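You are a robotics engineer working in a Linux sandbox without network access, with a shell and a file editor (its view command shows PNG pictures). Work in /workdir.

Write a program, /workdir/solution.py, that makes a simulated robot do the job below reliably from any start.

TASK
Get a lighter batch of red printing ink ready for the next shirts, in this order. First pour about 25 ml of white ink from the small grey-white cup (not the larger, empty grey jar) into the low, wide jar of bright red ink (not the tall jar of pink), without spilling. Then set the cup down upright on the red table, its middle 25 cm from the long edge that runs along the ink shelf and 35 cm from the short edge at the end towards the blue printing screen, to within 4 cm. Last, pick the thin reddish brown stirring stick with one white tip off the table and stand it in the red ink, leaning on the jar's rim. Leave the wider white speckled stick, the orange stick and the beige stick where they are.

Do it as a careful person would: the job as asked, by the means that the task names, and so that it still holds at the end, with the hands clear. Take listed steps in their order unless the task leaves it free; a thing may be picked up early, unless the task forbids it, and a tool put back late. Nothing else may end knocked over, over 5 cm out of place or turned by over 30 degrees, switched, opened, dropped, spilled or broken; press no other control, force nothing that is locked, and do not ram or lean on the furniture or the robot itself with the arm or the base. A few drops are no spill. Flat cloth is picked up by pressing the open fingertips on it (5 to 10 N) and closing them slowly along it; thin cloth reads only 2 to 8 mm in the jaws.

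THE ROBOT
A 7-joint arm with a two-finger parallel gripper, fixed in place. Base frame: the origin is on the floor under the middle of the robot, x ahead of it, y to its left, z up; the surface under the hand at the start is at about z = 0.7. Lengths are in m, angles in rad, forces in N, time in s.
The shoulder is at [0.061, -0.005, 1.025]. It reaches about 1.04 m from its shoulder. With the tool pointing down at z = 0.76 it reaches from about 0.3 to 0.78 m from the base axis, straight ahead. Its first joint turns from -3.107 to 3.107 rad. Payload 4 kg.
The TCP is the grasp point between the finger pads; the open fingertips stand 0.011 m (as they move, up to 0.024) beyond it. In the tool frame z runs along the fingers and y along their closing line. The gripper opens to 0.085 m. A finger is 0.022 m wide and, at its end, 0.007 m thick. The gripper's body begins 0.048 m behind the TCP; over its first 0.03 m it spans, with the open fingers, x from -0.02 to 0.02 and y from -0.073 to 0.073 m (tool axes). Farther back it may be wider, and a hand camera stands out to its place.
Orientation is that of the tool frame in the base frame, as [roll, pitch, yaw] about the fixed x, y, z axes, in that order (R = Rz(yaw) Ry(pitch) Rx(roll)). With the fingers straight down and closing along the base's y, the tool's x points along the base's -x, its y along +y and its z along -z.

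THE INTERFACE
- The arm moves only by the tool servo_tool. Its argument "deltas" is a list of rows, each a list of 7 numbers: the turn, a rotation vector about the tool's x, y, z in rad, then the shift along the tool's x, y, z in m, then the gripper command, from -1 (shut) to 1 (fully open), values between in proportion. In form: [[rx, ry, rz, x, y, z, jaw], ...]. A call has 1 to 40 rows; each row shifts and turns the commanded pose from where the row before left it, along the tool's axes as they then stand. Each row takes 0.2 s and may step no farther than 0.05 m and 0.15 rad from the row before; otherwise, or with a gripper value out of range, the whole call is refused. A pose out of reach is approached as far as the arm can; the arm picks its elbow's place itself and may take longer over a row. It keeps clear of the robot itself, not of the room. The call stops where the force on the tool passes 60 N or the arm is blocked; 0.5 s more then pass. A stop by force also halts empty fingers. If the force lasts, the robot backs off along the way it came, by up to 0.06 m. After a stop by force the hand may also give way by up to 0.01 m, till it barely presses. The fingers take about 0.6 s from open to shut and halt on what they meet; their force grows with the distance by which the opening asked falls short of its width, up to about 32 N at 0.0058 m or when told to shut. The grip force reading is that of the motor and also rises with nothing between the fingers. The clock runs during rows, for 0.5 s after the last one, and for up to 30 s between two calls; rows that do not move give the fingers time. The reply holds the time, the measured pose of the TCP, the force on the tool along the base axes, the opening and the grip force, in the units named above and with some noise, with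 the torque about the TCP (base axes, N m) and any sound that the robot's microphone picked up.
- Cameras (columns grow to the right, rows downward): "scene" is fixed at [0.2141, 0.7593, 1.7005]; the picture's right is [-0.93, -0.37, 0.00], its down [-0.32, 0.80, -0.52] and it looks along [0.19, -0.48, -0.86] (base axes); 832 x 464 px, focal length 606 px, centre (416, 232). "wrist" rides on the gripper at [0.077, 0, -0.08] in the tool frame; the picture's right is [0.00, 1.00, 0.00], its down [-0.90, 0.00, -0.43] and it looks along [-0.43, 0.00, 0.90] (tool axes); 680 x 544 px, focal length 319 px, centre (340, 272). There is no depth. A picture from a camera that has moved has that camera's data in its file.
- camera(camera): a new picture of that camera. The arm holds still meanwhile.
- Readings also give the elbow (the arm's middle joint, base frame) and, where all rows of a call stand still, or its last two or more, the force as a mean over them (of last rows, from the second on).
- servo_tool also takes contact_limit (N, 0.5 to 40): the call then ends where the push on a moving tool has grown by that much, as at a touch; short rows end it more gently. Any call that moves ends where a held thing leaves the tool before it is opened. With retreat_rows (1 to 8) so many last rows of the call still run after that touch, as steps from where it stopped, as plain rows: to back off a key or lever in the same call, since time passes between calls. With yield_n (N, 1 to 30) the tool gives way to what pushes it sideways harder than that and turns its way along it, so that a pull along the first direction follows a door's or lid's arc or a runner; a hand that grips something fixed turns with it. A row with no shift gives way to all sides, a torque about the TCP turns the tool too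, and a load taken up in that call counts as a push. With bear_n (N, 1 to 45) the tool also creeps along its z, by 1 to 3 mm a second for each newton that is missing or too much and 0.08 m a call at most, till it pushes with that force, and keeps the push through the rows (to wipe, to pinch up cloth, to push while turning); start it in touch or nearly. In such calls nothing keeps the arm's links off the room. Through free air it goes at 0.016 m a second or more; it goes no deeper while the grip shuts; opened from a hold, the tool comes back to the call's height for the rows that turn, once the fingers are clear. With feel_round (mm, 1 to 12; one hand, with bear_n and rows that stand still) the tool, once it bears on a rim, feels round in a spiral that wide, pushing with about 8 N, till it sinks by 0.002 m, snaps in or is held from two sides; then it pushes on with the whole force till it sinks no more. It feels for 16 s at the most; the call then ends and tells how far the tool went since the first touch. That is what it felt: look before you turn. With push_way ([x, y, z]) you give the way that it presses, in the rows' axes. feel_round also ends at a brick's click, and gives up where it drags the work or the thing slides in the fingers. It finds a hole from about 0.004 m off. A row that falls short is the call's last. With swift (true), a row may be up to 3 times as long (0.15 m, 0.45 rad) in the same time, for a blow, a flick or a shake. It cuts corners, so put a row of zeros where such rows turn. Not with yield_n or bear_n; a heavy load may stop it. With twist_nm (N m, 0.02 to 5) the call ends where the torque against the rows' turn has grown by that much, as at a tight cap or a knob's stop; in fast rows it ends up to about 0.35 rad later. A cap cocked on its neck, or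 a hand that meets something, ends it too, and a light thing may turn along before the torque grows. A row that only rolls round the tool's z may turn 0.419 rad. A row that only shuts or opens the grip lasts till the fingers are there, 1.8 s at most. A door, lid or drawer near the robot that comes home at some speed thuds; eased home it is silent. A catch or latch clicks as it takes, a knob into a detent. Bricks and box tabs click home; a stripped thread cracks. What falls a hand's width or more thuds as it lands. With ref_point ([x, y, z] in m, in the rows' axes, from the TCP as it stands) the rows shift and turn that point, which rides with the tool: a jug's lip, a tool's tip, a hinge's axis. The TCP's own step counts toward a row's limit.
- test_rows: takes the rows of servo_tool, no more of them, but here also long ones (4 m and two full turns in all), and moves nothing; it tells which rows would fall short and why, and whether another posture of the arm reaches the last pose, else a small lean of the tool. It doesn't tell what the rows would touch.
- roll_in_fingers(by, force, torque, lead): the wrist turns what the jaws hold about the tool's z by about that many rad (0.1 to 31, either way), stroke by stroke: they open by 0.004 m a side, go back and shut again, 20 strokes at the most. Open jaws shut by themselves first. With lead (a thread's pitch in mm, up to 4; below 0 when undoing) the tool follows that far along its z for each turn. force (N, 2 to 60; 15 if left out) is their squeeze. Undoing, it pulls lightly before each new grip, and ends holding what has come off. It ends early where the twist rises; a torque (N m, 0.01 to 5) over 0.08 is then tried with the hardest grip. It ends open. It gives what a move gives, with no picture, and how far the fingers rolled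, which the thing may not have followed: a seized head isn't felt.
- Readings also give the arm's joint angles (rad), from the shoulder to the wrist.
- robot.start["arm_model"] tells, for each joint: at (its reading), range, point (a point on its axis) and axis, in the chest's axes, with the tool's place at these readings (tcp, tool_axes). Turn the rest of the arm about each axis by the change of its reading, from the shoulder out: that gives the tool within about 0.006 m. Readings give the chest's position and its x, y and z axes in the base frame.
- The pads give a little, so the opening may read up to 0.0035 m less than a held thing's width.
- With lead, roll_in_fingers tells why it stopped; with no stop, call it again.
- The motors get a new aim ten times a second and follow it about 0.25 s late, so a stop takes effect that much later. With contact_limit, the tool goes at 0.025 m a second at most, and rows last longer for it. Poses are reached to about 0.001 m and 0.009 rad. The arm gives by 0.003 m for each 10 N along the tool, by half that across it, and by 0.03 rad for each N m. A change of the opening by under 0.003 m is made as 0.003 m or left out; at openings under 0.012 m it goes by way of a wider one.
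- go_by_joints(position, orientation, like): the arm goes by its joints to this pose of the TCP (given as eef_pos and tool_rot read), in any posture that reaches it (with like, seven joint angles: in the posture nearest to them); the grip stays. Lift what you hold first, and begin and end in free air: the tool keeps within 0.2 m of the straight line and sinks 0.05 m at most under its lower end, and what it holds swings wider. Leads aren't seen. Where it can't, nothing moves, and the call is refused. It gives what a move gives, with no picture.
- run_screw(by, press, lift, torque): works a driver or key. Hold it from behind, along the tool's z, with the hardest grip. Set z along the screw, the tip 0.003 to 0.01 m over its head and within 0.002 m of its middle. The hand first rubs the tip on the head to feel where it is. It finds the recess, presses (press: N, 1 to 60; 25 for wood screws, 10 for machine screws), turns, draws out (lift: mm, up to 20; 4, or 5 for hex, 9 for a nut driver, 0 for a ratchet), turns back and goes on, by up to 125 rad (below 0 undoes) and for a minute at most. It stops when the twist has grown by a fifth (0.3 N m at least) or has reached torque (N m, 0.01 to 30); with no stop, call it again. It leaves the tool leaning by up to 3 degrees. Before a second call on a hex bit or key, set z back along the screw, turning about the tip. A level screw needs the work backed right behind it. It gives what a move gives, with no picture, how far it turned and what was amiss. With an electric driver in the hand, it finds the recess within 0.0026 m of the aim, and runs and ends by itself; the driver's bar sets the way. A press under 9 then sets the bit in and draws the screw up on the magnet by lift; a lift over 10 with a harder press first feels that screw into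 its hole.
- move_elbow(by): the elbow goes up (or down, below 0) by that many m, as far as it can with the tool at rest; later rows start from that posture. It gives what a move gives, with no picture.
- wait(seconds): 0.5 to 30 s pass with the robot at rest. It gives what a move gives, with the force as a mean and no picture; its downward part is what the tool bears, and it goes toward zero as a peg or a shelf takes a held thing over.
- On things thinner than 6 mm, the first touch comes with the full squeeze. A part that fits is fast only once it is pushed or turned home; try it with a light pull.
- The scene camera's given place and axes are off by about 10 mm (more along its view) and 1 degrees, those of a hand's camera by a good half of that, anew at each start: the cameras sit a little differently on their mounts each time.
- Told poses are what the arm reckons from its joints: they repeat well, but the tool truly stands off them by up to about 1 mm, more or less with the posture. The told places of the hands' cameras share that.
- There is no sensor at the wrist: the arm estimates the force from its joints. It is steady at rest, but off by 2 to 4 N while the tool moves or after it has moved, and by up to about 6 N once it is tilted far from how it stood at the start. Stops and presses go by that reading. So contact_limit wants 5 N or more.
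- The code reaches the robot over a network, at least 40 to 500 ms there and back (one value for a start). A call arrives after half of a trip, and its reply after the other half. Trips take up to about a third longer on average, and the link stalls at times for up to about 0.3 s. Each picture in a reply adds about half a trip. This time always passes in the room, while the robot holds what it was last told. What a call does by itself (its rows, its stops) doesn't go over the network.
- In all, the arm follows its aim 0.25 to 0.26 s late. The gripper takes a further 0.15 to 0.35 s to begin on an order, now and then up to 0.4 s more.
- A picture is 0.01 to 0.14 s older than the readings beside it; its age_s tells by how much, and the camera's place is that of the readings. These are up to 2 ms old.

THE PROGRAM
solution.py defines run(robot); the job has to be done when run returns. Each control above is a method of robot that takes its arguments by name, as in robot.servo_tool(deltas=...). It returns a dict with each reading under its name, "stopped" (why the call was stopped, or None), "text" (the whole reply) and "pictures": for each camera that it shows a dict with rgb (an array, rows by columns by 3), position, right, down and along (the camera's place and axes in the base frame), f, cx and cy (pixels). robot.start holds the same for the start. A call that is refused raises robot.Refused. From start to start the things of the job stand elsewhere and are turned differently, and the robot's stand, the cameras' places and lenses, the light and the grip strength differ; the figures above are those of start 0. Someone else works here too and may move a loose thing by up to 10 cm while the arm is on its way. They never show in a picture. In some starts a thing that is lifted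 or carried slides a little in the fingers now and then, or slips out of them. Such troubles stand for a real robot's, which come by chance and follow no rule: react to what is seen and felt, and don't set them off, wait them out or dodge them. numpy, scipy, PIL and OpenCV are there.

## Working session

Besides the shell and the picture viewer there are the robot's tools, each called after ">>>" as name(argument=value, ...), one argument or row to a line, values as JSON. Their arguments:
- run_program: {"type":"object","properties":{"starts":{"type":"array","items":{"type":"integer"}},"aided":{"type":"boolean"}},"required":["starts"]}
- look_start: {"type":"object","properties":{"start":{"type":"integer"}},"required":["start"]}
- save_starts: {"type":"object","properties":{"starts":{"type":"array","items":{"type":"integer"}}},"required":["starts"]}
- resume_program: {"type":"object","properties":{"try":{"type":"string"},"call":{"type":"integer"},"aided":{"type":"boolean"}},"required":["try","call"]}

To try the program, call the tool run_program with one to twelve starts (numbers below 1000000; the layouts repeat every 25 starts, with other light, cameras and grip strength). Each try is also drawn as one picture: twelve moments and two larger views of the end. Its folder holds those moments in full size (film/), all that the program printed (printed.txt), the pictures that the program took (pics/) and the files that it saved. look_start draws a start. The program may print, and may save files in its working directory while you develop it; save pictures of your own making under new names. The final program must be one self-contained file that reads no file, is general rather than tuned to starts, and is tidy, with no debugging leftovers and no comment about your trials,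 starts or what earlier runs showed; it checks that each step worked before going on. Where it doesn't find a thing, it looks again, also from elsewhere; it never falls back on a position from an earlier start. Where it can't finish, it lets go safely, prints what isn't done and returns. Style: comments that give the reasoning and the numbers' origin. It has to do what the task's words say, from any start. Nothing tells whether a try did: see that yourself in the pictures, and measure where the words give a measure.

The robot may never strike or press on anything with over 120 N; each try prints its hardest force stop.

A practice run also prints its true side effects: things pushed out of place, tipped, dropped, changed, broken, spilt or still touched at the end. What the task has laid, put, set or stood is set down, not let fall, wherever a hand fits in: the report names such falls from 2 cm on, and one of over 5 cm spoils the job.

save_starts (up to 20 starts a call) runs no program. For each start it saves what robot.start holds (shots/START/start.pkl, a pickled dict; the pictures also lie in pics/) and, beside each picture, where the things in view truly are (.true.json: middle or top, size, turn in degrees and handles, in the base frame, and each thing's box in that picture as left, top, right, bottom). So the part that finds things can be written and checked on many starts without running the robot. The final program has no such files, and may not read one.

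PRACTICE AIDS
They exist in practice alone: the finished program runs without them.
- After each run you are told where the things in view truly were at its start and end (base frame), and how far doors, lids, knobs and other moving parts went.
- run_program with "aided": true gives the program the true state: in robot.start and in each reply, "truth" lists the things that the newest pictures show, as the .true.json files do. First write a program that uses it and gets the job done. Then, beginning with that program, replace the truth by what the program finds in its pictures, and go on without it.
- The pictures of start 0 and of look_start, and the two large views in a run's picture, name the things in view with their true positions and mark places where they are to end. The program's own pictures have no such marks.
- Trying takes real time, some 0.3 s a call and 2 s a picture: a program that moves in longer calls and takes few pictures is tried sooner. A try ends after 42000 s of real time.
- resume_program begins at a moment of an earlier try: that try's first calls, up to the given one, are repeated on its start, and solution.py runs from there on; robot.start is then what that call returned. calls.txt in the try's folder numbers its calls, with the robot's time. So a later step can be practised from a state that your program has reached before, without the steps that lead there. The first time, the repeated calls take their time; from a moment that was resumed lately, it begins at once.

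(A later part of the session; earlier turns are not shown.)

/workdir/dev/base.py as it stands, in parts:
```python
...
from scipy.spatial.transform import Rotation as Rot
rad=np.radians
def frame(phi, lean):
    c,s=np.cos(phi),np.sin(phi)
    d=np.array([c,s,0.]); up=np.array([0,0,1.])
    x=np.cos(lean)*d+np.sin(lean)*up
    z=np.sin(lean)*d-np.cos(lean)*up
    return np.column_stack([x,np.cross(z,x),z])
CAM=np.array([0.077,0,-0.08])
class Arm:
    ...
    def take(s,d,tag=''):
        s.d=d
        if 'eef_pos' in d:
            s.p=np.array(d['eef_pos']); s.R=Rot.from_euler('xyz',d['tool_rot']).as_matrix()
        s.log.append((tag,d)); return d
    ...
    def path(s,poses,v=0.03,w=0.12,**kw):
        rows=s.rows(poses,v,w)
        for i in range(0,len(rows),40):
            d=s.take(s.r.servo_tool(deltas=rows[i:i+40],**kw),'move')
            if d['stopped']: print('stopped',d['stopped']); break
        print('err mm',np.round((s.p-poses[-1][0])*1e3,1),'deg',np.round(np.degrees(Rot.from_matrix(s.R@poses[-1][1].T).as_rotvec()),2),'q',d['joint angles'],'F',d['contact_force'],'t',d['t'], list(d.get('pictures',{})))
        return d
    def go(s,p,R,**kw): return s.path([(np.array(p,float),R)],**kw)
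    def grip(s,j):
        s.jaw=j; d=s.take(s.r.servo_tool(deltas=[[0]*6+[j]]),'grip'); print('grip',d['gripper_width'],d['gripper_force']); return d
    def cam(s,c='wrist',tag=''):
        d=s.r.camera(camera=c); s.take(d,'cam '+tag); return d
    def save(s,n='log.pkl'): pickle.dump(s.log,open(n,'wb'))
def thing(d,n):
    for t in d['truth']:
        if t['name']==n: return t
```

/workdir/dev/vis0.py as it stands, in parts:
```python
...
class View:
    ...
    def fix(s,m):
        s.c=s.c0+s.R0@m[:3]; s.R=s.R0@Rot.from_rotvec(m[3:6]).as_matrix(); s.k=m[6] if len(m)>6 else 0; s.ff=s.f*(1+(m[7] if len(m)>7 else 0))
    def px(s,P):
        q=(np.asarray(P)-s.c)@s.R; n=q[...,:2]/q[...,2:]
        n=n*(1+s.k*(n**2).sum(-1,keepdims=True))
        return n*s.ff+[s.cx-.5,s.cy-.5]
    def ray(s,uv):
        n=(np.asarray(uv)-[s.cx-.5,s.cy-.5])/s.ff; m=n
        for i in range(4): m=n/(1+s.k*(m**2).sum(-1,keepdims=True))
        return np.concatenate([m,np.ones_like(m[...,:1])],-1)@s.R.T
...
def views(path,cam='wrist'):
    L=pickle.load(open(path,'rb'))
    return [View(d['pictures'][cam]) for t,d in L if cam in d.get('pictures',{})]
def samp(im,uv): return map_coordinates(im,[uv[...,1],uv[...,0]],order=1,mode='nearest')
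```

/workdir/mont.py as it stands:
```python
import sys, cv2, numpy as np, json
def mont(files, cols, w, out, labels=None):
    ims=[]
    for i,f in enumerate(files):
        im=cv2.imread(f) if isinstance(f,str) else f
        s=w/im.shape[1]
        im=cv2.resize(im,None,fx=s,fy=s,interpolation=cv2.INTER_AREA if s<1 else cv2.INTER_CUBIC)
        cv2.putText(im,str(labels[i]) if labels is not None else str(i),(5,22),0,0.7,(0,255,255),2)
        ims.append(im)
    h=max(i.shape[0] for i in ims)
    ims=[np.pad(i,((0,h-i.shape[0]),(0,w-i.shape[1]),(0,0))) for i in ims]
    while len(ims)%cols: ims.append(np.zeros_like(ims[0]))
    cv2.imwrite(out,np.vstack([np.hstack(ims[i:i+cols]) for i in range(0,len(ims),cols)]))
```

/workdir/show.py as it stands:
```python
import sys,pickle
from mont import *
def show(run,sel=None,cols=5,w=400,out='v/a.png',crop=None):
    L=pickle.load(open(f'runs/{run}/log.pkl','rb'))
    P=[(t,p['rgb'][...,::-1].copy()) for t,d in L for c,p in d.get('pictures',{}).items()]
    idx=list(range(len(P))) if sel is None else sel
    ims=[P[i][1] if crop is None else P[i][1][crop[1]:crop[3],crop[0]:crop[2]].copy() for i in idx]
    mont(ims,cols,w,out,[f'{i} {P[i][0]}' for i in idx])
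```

View /workdir/v/a.png

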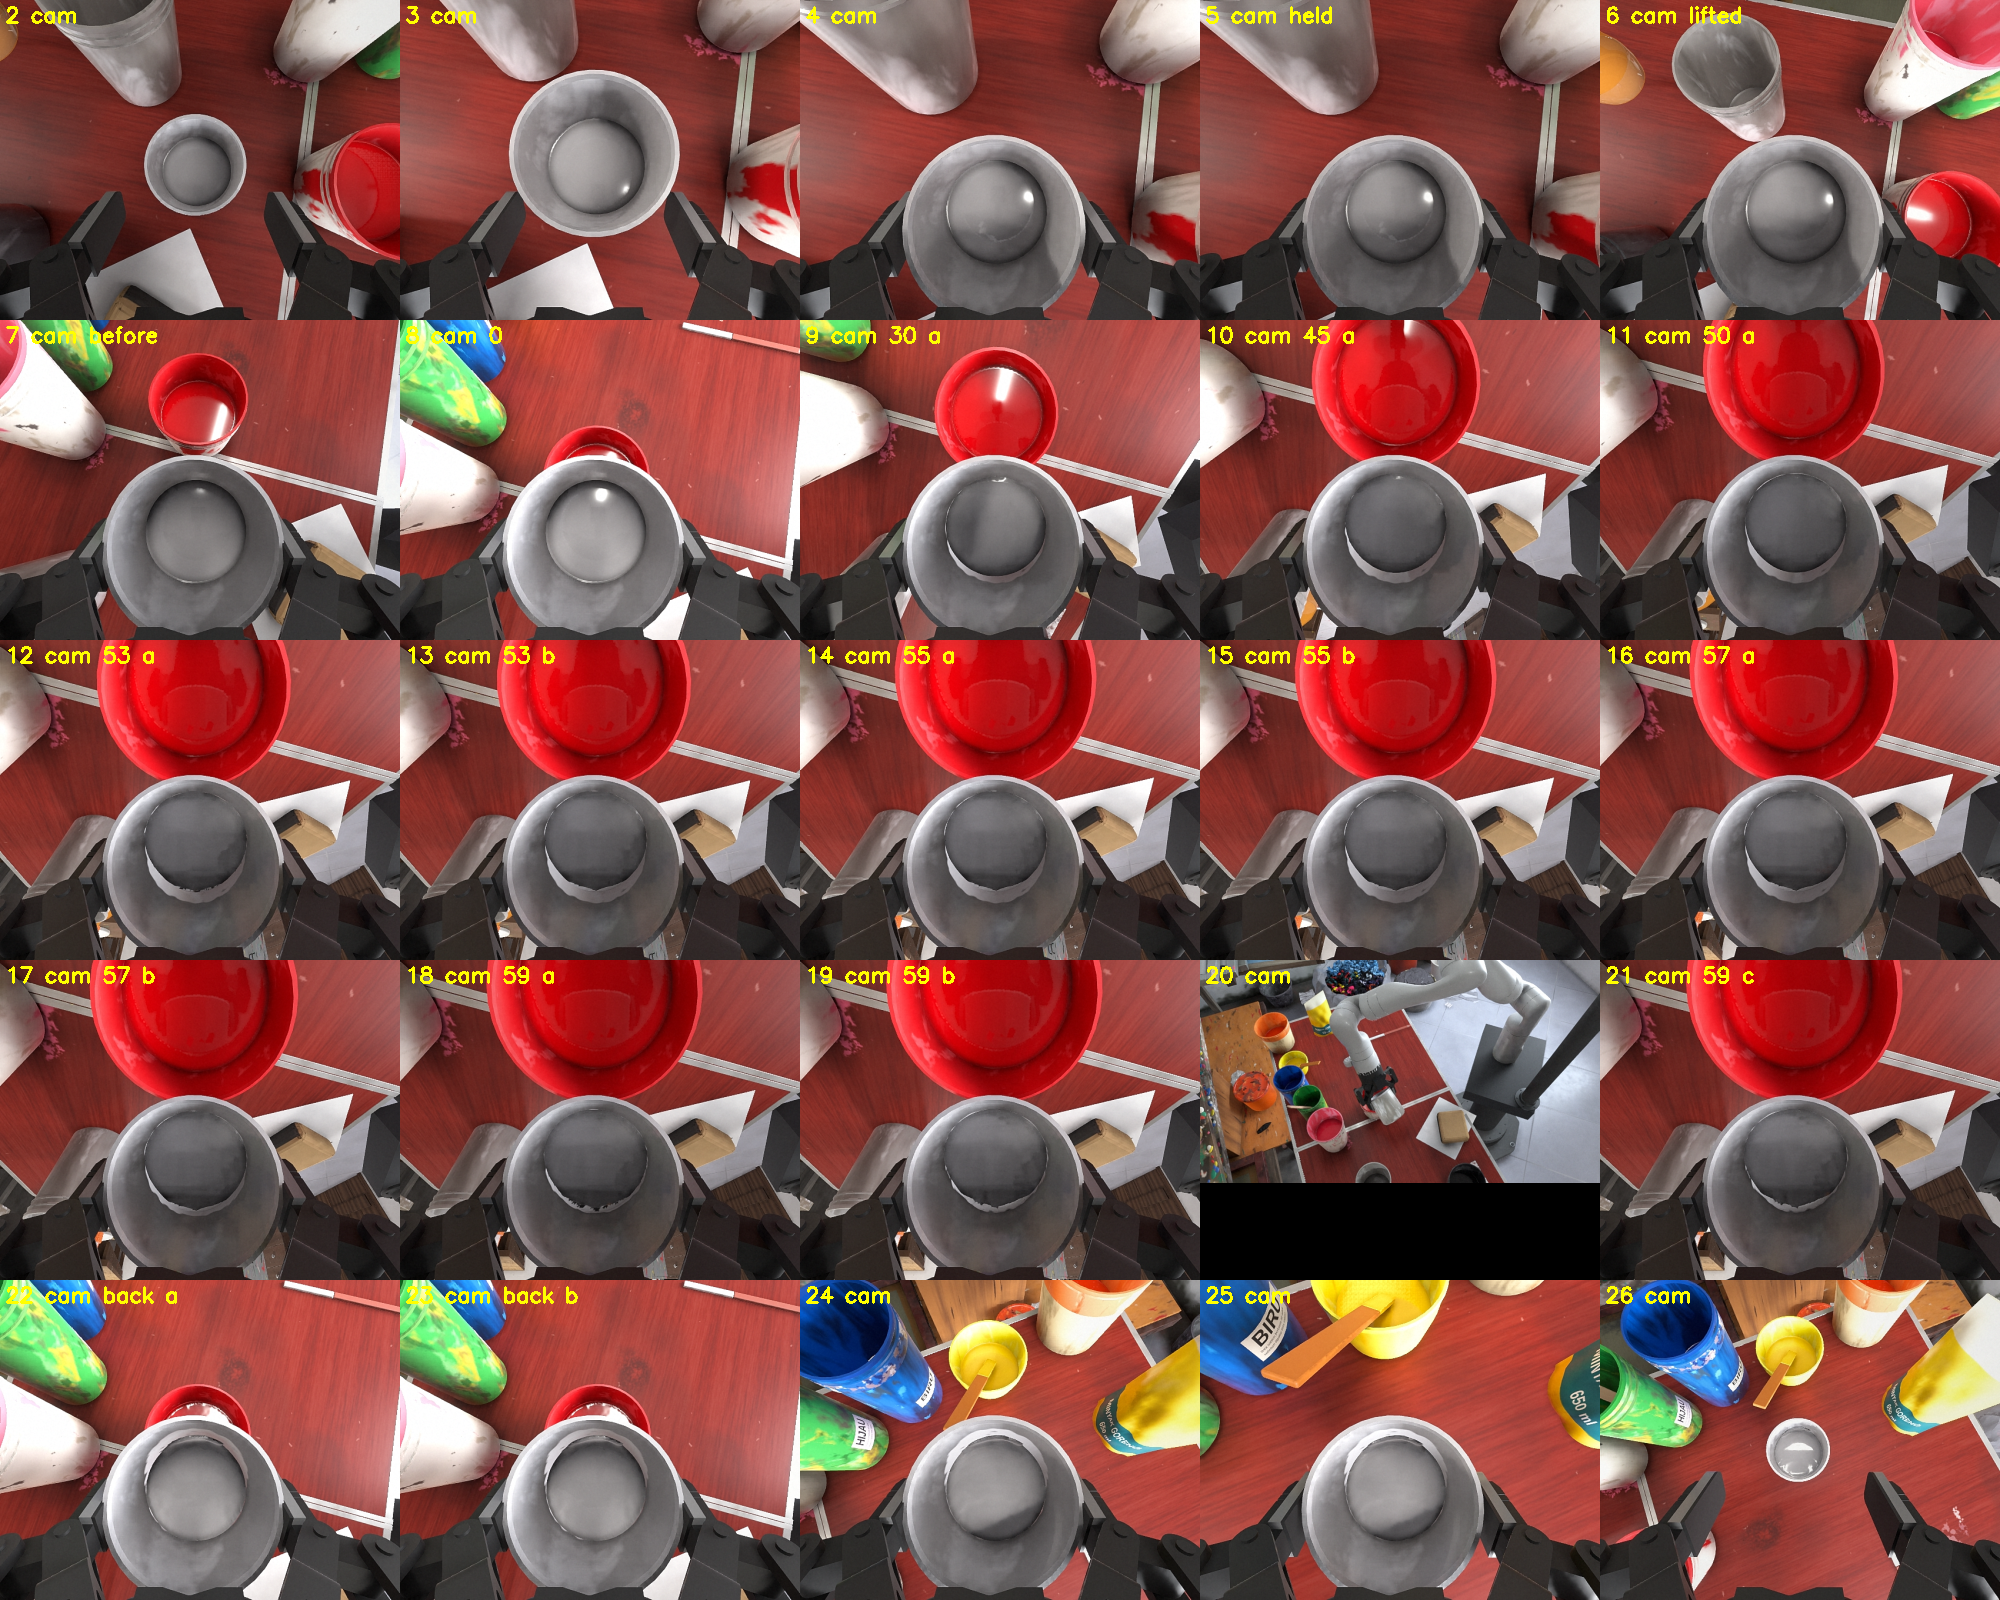

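```bash
cd /workdir; python3 -c "
from show import *
show('004_start0',[6,9,11,18,21,23],3,600,crop=(200,210,470,470))"
```

```text
(no output)
```

View /workdir/v/a.png

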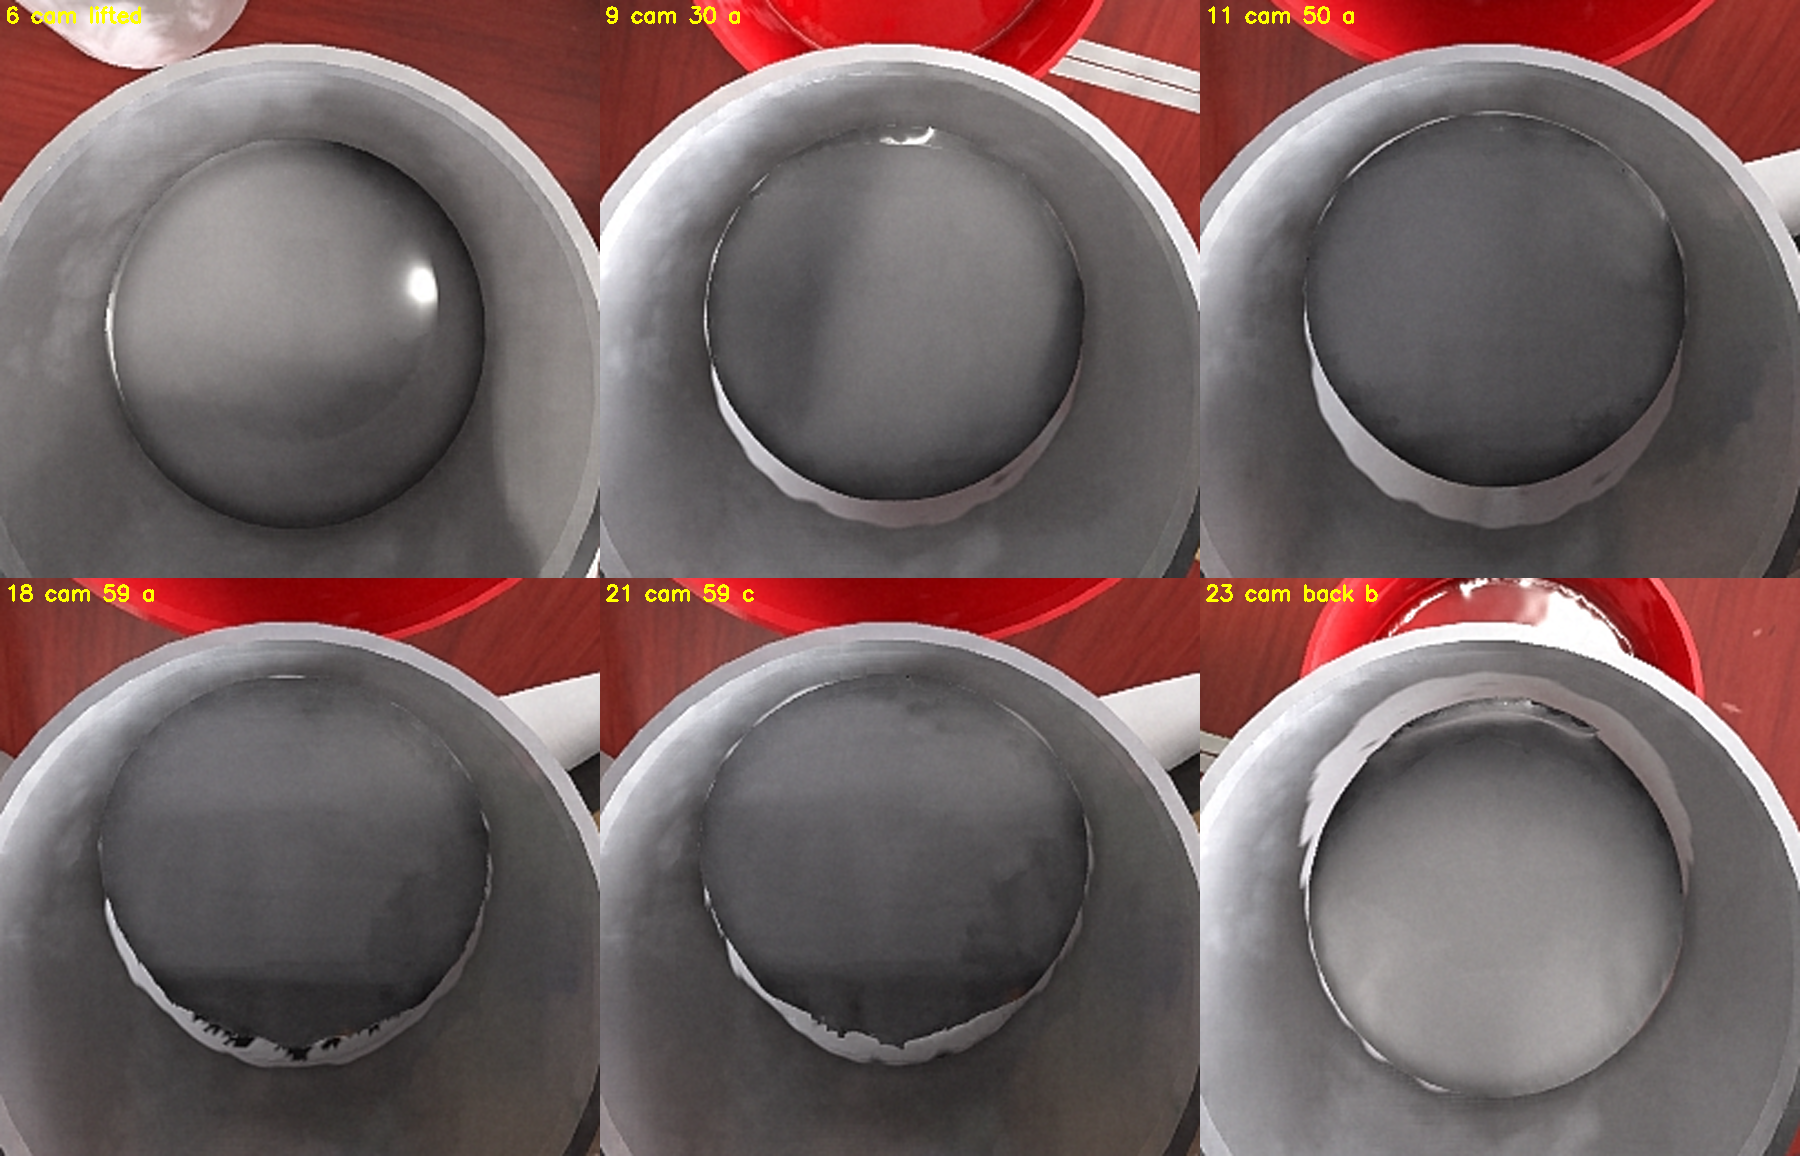

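```bash
cd /workdir; cat > t2.py <<'E'
import sys; sys.path.insert(0,'dev')
from vis0 import *
from scipy.ndimage import gaussian_filter
x=np.load('v/m0.npy')
V=views('runs/003_start0/log.pkl')[2:8]
th=np.linspace(0,2*np.pi,180,endpoint=False); D=np.stack([np.cos(th),np.sin(th),0*th],-1)
rs=np.arange(0.034,0.041,0.0001); ds=np.arange(0.045,0.066,0.00025)
S=np.zeros((len(rs),len(ds)))
for v in V:
    v.fix(x[:8]); g=np.log(gaussian_filter(v.rgb.astype(np.float32).mean(-1),0.6)+5)
    for j,d in enumerate(ds):
        P=x[8:11]-[0,0,d]+rs[:,None,None]*D[None]
        top=v.c+(P-v.c)*((x[10]-v.c[2])/(P[...,2:]-v.c[2]))
        vis=np.linalg.norm(top[...,:2]-x[8:10],axis=-1)<0.0365
        a=samp(g,v.px(P+0.0002*D))-samp(g,v.px(P-0.0002*D))
        S[:,j]+=(np.clip(a,-.03,.06)*vis).sum(1)/vis.sum(1)
i,j=np.unravel_index(S.argmax(),S.shape); print(rs[i],ds[j],S.max())
for j in range(20,70,4): print(round(ds[j],4),round(rs[S[:,j].argmax()],4),S[:,j].max().round(3))
E
python3 t2.py
cat > t3.py <<'E'
import sys; sys.path.insert(0,'dev')
from vis0 import *
from mont import mont
x=np.load('v/m0.npy')
def inhand(v,Rt,pt,L=np.radians(35),d0=0.018):
    B=np.column_stack([[np.cos(L),0,np.sin(L)],[0,-1,0],[np.sin(L),0,-np.cos(L)]]) # cup axes (fw,left,up) in tool
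    B=Rt@B; c=pt+d0*B[:,2]
    th=np.radians(np.r_[-70:70:2.]); D=np.cos(th)[:,None]*B[:,0]+np.sin(th)*np.ones((3,1)).T.T.T@np.zeros((3,3)) if False else np.cos(th)[:,None]*B[:,0]+np.sin(th)[:,None]*B[:,1]
    return c,B
def unwrap(run,sel,r=0.038,out='v/a.png',cols=3,gain=2.5):
    L=pickle.load(open(f'runs/{run}/log.pkl','rb')); P=[]
    for t,d in L:
        if 'eef_pos' in d: last=d
        for c,p in d.get('pictures',{}).items(): P.append((t,p,last))
    ims=[]
    for i in sel:
        t,p,d=P[i]; v=View(p); Rt=v.R0@np.array([[0,1,0],[-0.9029,0,-0.4298],[-0.4298,0,0.9029]]); pt=v.c0-Rt@[0.077,0,-0.08]
        v.fix(x[:8]); c,B=inhand(v,Rt,pt)
        c=c+B@[0.0006,-0.0003,0.001]
        dep=np.arange(-0.005,0.095,0.00025); a=np.radians(np.arange(-180,180,0.6))
        Q=c+r*(np.cos(a)[None,:,None]*B[:,0]-np.sin(a)[None,:,None]*B[:,1])-dep[:,None,None]*B[:,2]
        g=samp(v.rgb[...,1].astype(np.float32),v.px(Q)); g=np.clip((g-np.median(g))*gain+120,0,255).astype(np.uint8)
        g=cv2.cvtColor(g,cv2.COLOR_GRAY2BGR)
        for k in range(0,10): g[20+40*k,::12]=(0,0,255)
        ims.append((g,f'{i} {t} {np.degrees(np.arccos(B[2,2])):.1f}'))
    mont([i[0] for i in ims],cols,600,out,[i[1] for i in ims])
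if __name__=='__main__': unwrap('004_start0',[6,9,10,11,13,17,21,22,25])
E
python3 t3.py
```

```text
0.0373000000000001 0.04825 0.19820450476254697
0.05 0.0376 0.196
0.051 0.0378 0.193
0.052 0.0379 0.189
0.053 0.038 0.187
0.054 0.0382 0.186
0.055 0.0383 0.187
0.056 0.0385 0.187
0.057 0.0386 0.188
0.058 0.0388 0.187
0.059 0.0389 0.188
0.06 0.039 0.187
0.061 0.0391 0.187
0.062 0.0394 0.187
```

View /workdir/v/a.png

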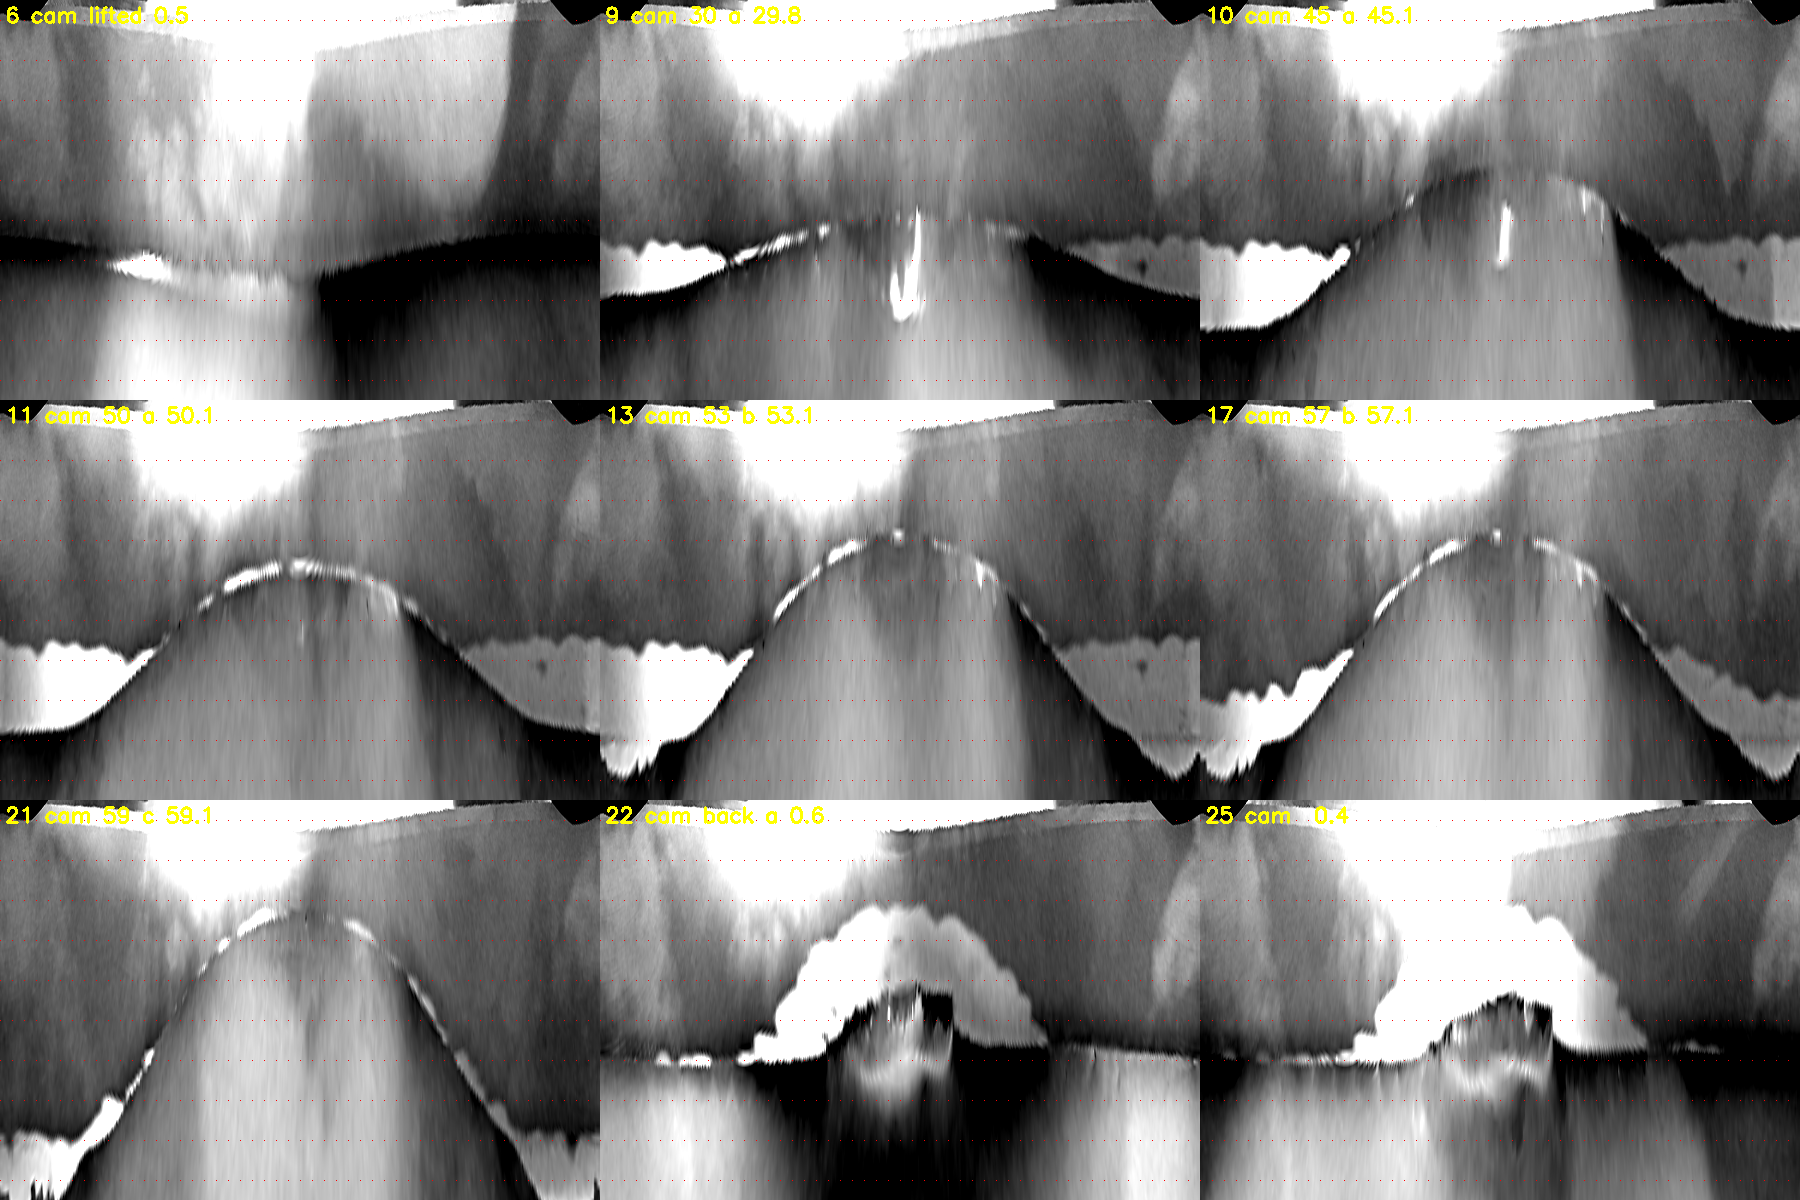

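```bash
cd /workdir; cat > dev/e3.py <<'E'
def run(robot):
    a=Arm(robot)
    cup=np.array(thing(robot.start,'white mixing cup')['centre']); jar=np.array(thing(robot.start,'red ink jar')['centre'])
    az=np.arctan2(cup[1],cup[0]); L=rad(35)
    try:
        R=frame(az,L); d=np.array([np.cos(az),np.sin(az),0]); up=np.array([0,0,1.])
        g=np.array([cup[0],cup[1],0.794-0.018])
        a.take(robot.go_by_joints(position=list(g+0.2*up-0.035*d),orientation=list(Rot.from_matrix(R).as_euler('xyz'))))
        a.path([(g+0.06*up-0.035*d,R),(g-0.035*d,R)],v=0.02)
        a.go(g,R,v=0.008)
        a.grip(0.8)
        a.go(g+0.11*up,R,v=0.015); a.cam(tag='lifted')
        phi=np.arctan2(jar[1],jar[0])-rad(70); d=np.array([np.cos(phi),np.sin(phi),0])
        def pose(th):
            ax=np.cos(th)*up+np.sin(th)*d; fw=np.cos(th)*d-np.sin(th)*up
            h=max(0,min(0.094*np.cos(th),0.045/max(np.tan(th),1e-3)))+0.014
            lip=np.array([jar[0],jar[1],0.785+h])-0.012*d
            return lip-0.018*ax-0.039*fw, frame(phi,L-th)
        p,R=pose(0)
        a.go(p-0.09*d,R,v=0.015,w=0.08); a.cam(tag='before')
        a.go(p,R,v=0.015)
        last=0
        for t in (60,64,67,70,73,76):
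            a.path([pose(rad(x)) for x in np.linspace(last,t,max(2,int((t-last)/3)+1))[1:]],v=0.01,w=0.06); last=t
            a.cam(tag=f'{t} a'); 
            for k in 'bc':
                a.take(robot.wait(seconds=3)); a.cam(tag=f'{t} {k}')
        a.cam('scene')
        a.take(robot.wait(seconds=15)); a.cam(tag=f'{t} d')
        a.path([pose(rad(x)) for x in np.linspace(last,0,15)[1:]],v=0.02,w=0.1); a.cam(tag='back a')
        a.take(robot.wait(seconds=10)); a.cam(tag='back b')
        a.go(p-0.09*d,R,v=0.015,w=0.08); a.cam(tag='after')
        goal=np.array([0.665,0.269,g[2]]); R=frame(np.arctan2(goal[1],goal[0]),L)
        a.go(goal+0.115*up,R,v=0.015,w=0.08)
        a.go(goal+0.01*up,R,v=0.015)
        a.go(goal-0.004*up,R,v=0.003,contact_limit=6)
        a.grip(1.0); a.cam()
        d=np.array([*R[:2,0],0]); d/=np.linalg.norm(d)
        a.path([(goal-0.04*d,R),(goal-0.04*d+0.15*up,R)],v=0.015)
        R=frame(np.arctan2(jar[1],jar[0]),rad(25.5)); a.go(np.array([jar[0],jar[1],0.98])-R@CAM,R); a.cam()
    finally: a.save()
E
sed -i "s/^        print('err mm'.*$/        if VERB: print('err mm',np.round((s.p-poses[-1][0])*1e3,1),'q',d['joint angles'],'F',d['contact_force'],'t',d['t'])/; s/^rad=np.radians/rad=np.radians; VERB=0/" dev/base.py
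cat dev/base.py dev/e3.py > solution.py
```

```text
(no output)
```

>>> run_program(
  starts=[0],
  aided=true,
)

```text
start 0: the program ran to its end; ended at 140 s after 62 calls; force stops 0; side effects: none; picture: runs/005_start0/film.png
truly, at the start (base frame, m): white mixing cup middle [0.32, 0.492, 0.747], turned 142.0 degrees; red ink jar middle [0.452, 0.381, 0.743], turned 81.0 degrees; folding table top [0.474, 0.262, 0.7], turned -45.0 degrees; stirring stick middle [0.546, 0.037, 0.702], turned -45.0 degrees; red jar top [0.452, 0.381, 0.704], turned 81.0 degrees
truly, at the end (base frame, m): white mixing cup middle [0.664, 0.269, 0.747], turned 107.0 degrees; red ink jar middle [0.452, 0.381, 0.743], turned 81.0 degrees; folding table top [0.474, 0.262, 0.7], turned -45.0 degrees; stirring stick middle [0.546, 0.037, 0.702], turned -45.0 degrees; red jar top [0.452, 0.381, 0.704], turned 81.0 degrees; pink jar middle [0.54, 0.549, 0.778], turned -45.0 degrees; stirring stick middle [0.637, 0.507, 0.811], turned 179.0 degrees; green jar middle [0.636, 0.491, 0.78], turned -45.0 degrees; paper sheet middle [0.186, 0.359, 0.7], its own corners [[0.096, 0.279, 0.7], [0.246, 0.255, 0.7], [0.275, 0.439, 0.7], [0.125, 0.462, 0.7]], 100% lying open; sponge middle [0.168, 0.359, 0.718]; empty grey jar middle [0.338, 0.642, 0.766], turned -45.0 degrees; blue jar middle [0.737, 0.448, 0.778], turned -45.0 degrees; stirring stick middle [0.775, 0.342, 0.757], turned -86.0 degrees; open mixing tub middle [0.081, 0.541, 0.748], turned -45.0 degrees; yellow mixing cup middle [0.818, 0.346, 0.729], turned -45.0 degrees
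grip 0.0795 19.0
stopped stopped in row 5: the force on the tool changed by as much as was asked; the commanded pose now lies on the row's line, as far along as the tool got
grip 0.0851 0.0
```

```bash
cd /workdir; python3 -c "
from show import *
show('005_start0',list(range(4,22))+[23,24,25,26,27,28],6,330,crop=(160,0,520,500))"
```

```text
(no output)
```

View /workdir/v/a.png

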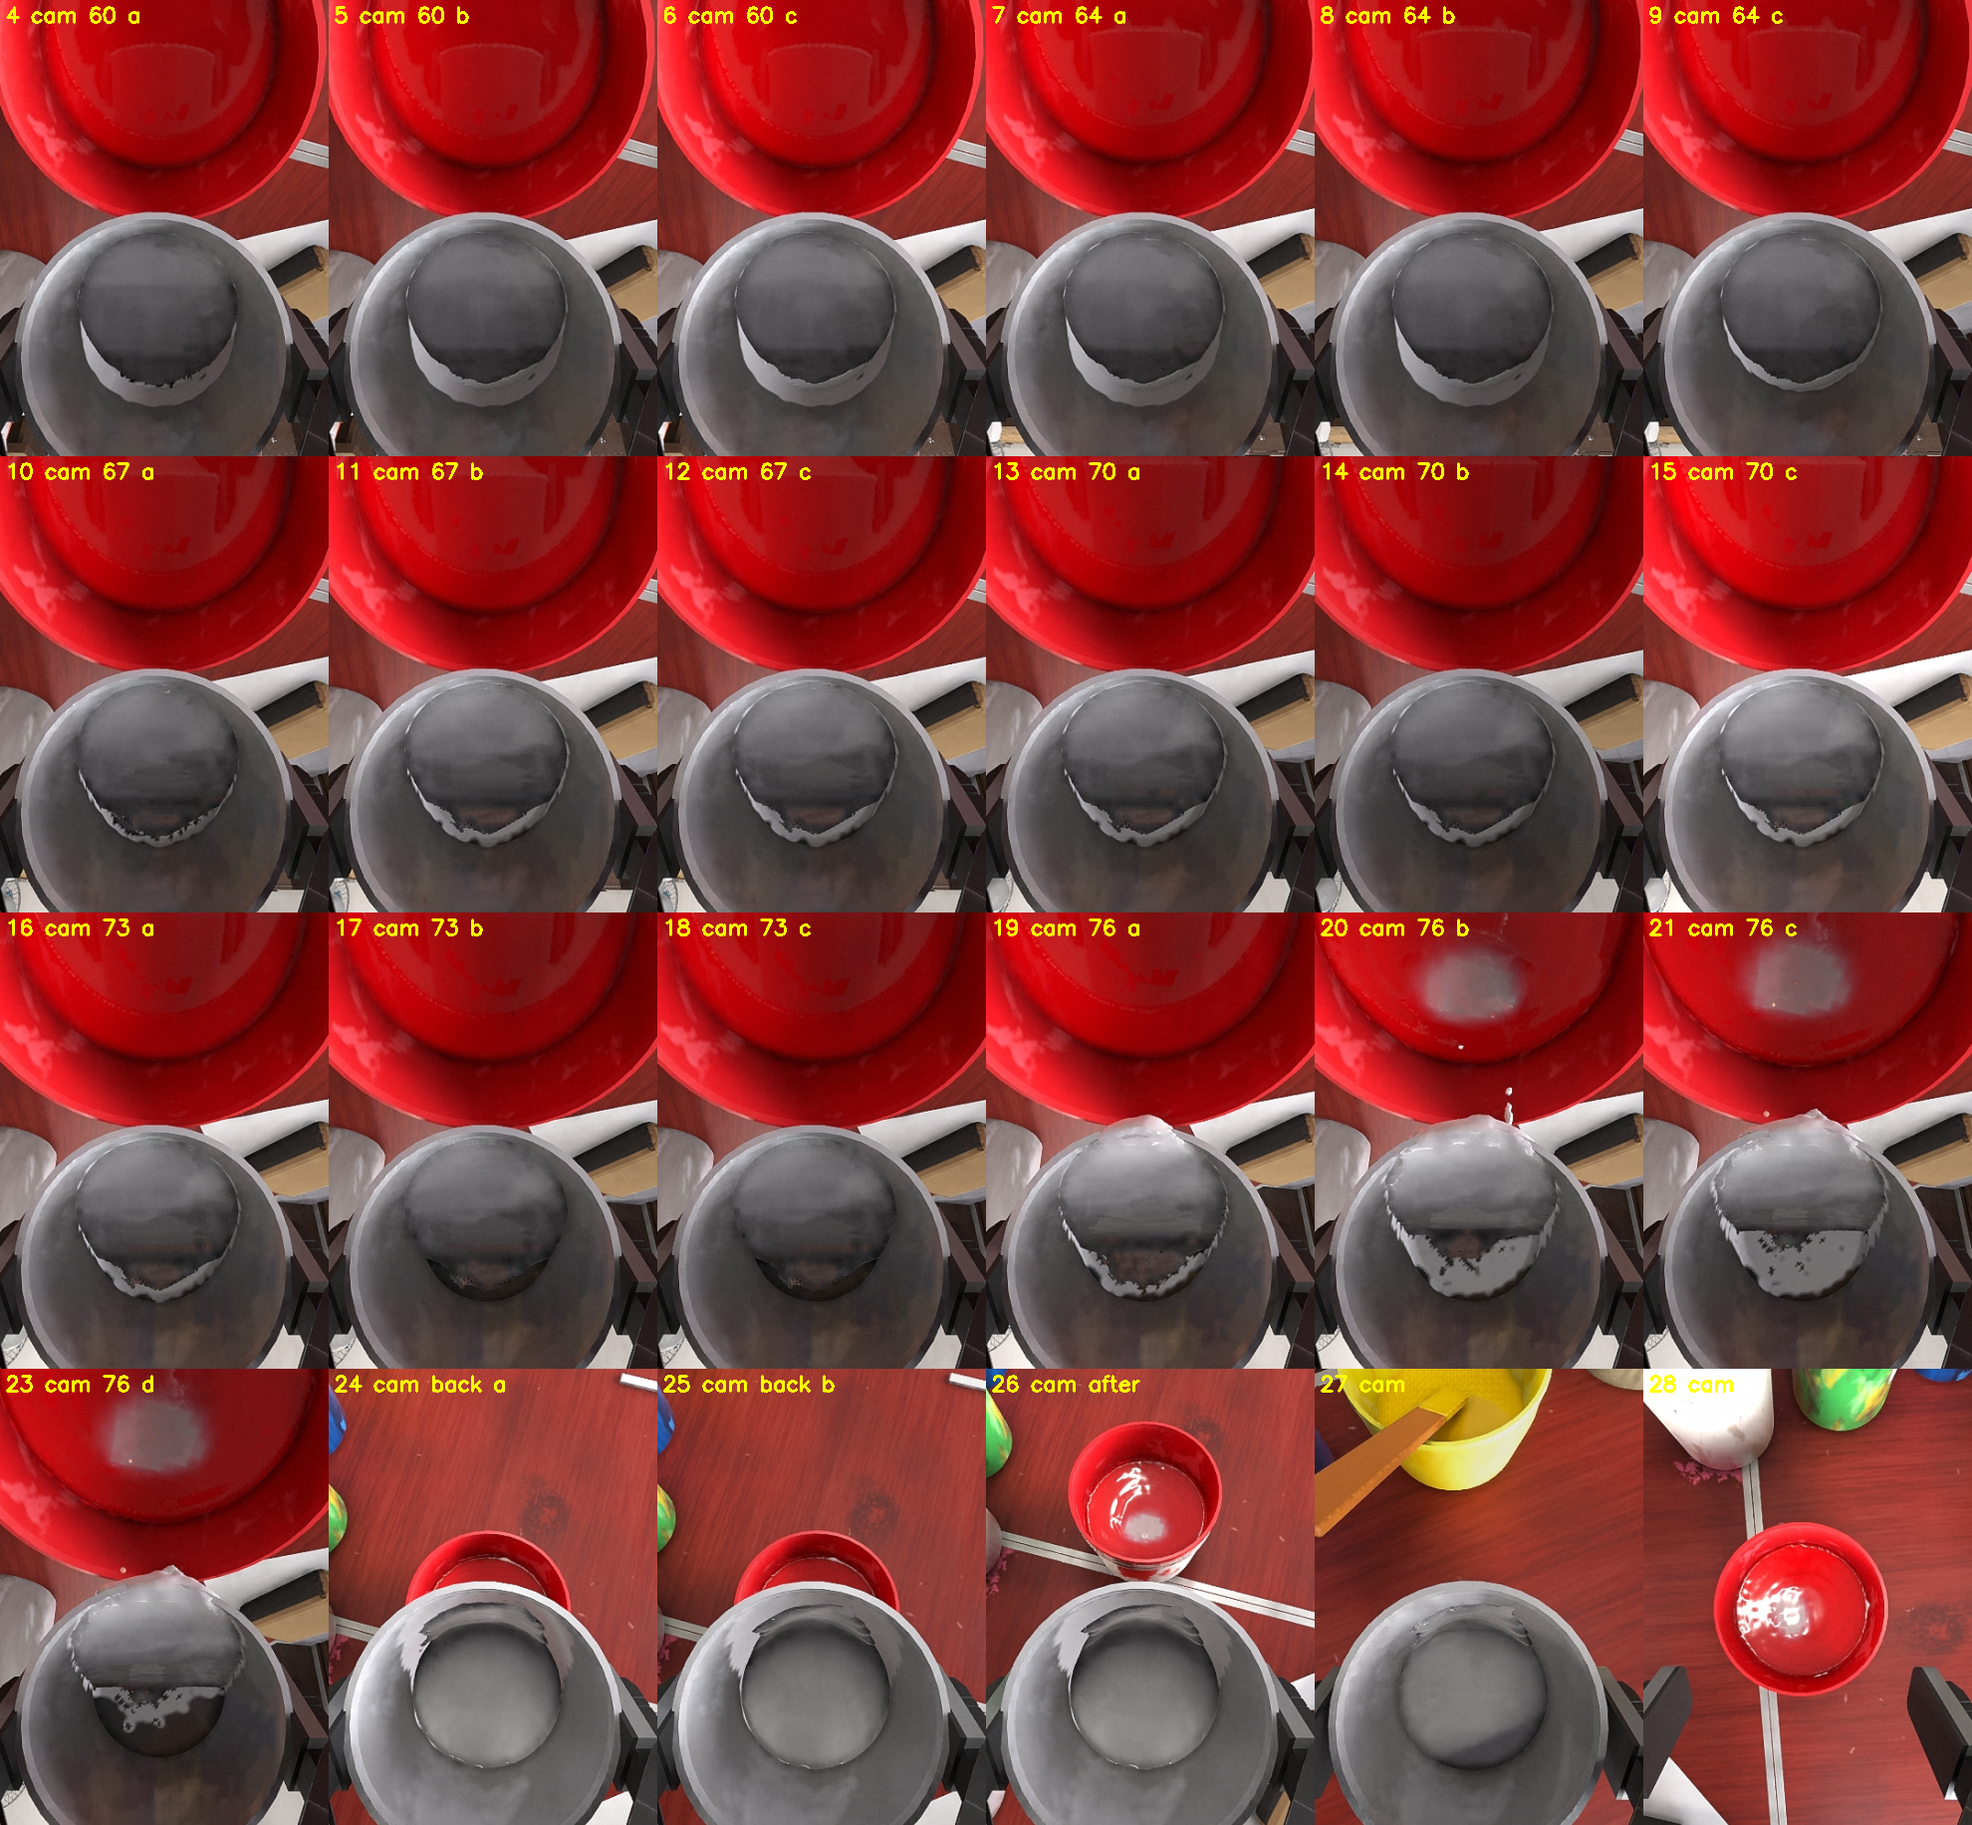

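```bash
cd /workdir; cat > t3.py <<'E'
import sys; sys.path.insert(0,'dev')
from vis0 import *
from mont import mont
from scipy.ndimage import gaussian_filter
x0=np.load('v/m0.npy')
def pics(run):
    L=pickle.load(open(f'runs/{run}/log.pkl','rb')); P=[]; last=None
    for t,d in L:
        if 'eef_pos' in d: last=d
        for c,p in d.get('pictures',{}).items(): P.append((t,p,last))
    return P
def fit_inhand(p,m=x0[:8],L=np.radians(35),d0=0.018,verbose=False):
    v=View(p); Rt=v.R0@np.array([[0,1,0],[-0.9029,0,-0.4298],[-0.4298,0,0.9029]]); pt=v.c0-Rt@[0.077,0,-0.08]
    v.fix(m)
    B0=Rt@np.column_stack([[np.cos(L),0,np.sin(L)],[0,-1,0],[np.sin(L),0,-np.cos(L)]]); c0=pt+d0*B0[:,2]
    im=v.rgb.astype(np.float32); g=im[...,1]/(im.sum(-1)+10)*300+0.3*im[...,1]
    th=np.radians(np.r_[-72:73:1.5]); D=np.stack([np.cos(th),np.sin(th),0*th],-1)
    y=np.zeros(3)
    for w in (0.008,0.002):
        rr=0.041+np.linspace(-w,w,101)
        P=c0+(y+rr[None,:,None]*D[:,None])@B0.T
        gr=-gaussian_filter1d(samp(g,v.px(P)),2,axis=1,order=1); e=v.px(P[np.arange(len(th)),gr.argmax(1)])
        d=v.ray(e)@B0; o=(v.c-c0)@B0
        def res(y):
            q=o+d*((y[2]-o[2])/d[:,2:]); return (np.linalg.norm(q[:,:2]-y[:2],axis=1)-0.041)/0.0001
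        y=least_squares(res,y,loss='cauchy',x_scale=0.001).x
    if verbose: print(np.round(y*1e3,2),np.median(np.abs(res(y)))*0.1)
    return v,c0+B0@y,B0
def unwrap(run,sel,r=0.038,out='v/a.png',cols=3,gain=2.5,m=x0[:8],W=600):
    P=pics(run); ims=[]
    for i in sel:
        t,p,d=P[i]; v,c,B=fit_inhand(p,m,verbose=True)
        dep=np.arange(-0.005,0.095,0.00025); a=np.radians(np.arange(-180,180,0.6))
        Q=c+r*(np.cos(a)[None,:,None]*B[:,0]-np.sin(a)[None,:,None]*B[:,1])-dep[:,None,None]*B[:,2]
        g=samp(v.rgb[...,1].astype(np.float32),v.px(Q)); g=np.clip((g-np.median(g))*gain+120,0,255).astype(np.uint8)
        g=cv2.cvtColor(g,cv2.COLOR_GRAY2BGR)
        for k in range(0,10): g[20+40*k,::6]=(0,0,255)
        ims.append((g,f'{i} {t} {np.degrees(np.arccos(B[2,2])):.1f}'))
    mont([i[0] for i in ims],cols,W,out,[i[1] for i in ims])
if __name__=='__main__': unwrap('005_start0',[2,3,6,11,23,24,25,26,27],gain=1.8)
E
python3 t3.py
```

```text
[-1.29 -0.52  0.89] 0.03932110893634794
[-1.35 -0.52  0.97] 0.05425948053483509
[-1.26 -0.51  0.65] 0.06200104491252412
[-1.31 -0.5   0.7 ] 0.07741066904035782
[-1.44 -1.75 -2.19] 0.5797149047549882
[-1.51 -0.5   0.97] 0.04665655998763868
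[-1.5  -0.5   0.94] 0.043811584521678826
[-1.52 -0.49  0.98] 0.055036935100262474
[-1.24 -0.49  0.77] 0.03937418442744728
```

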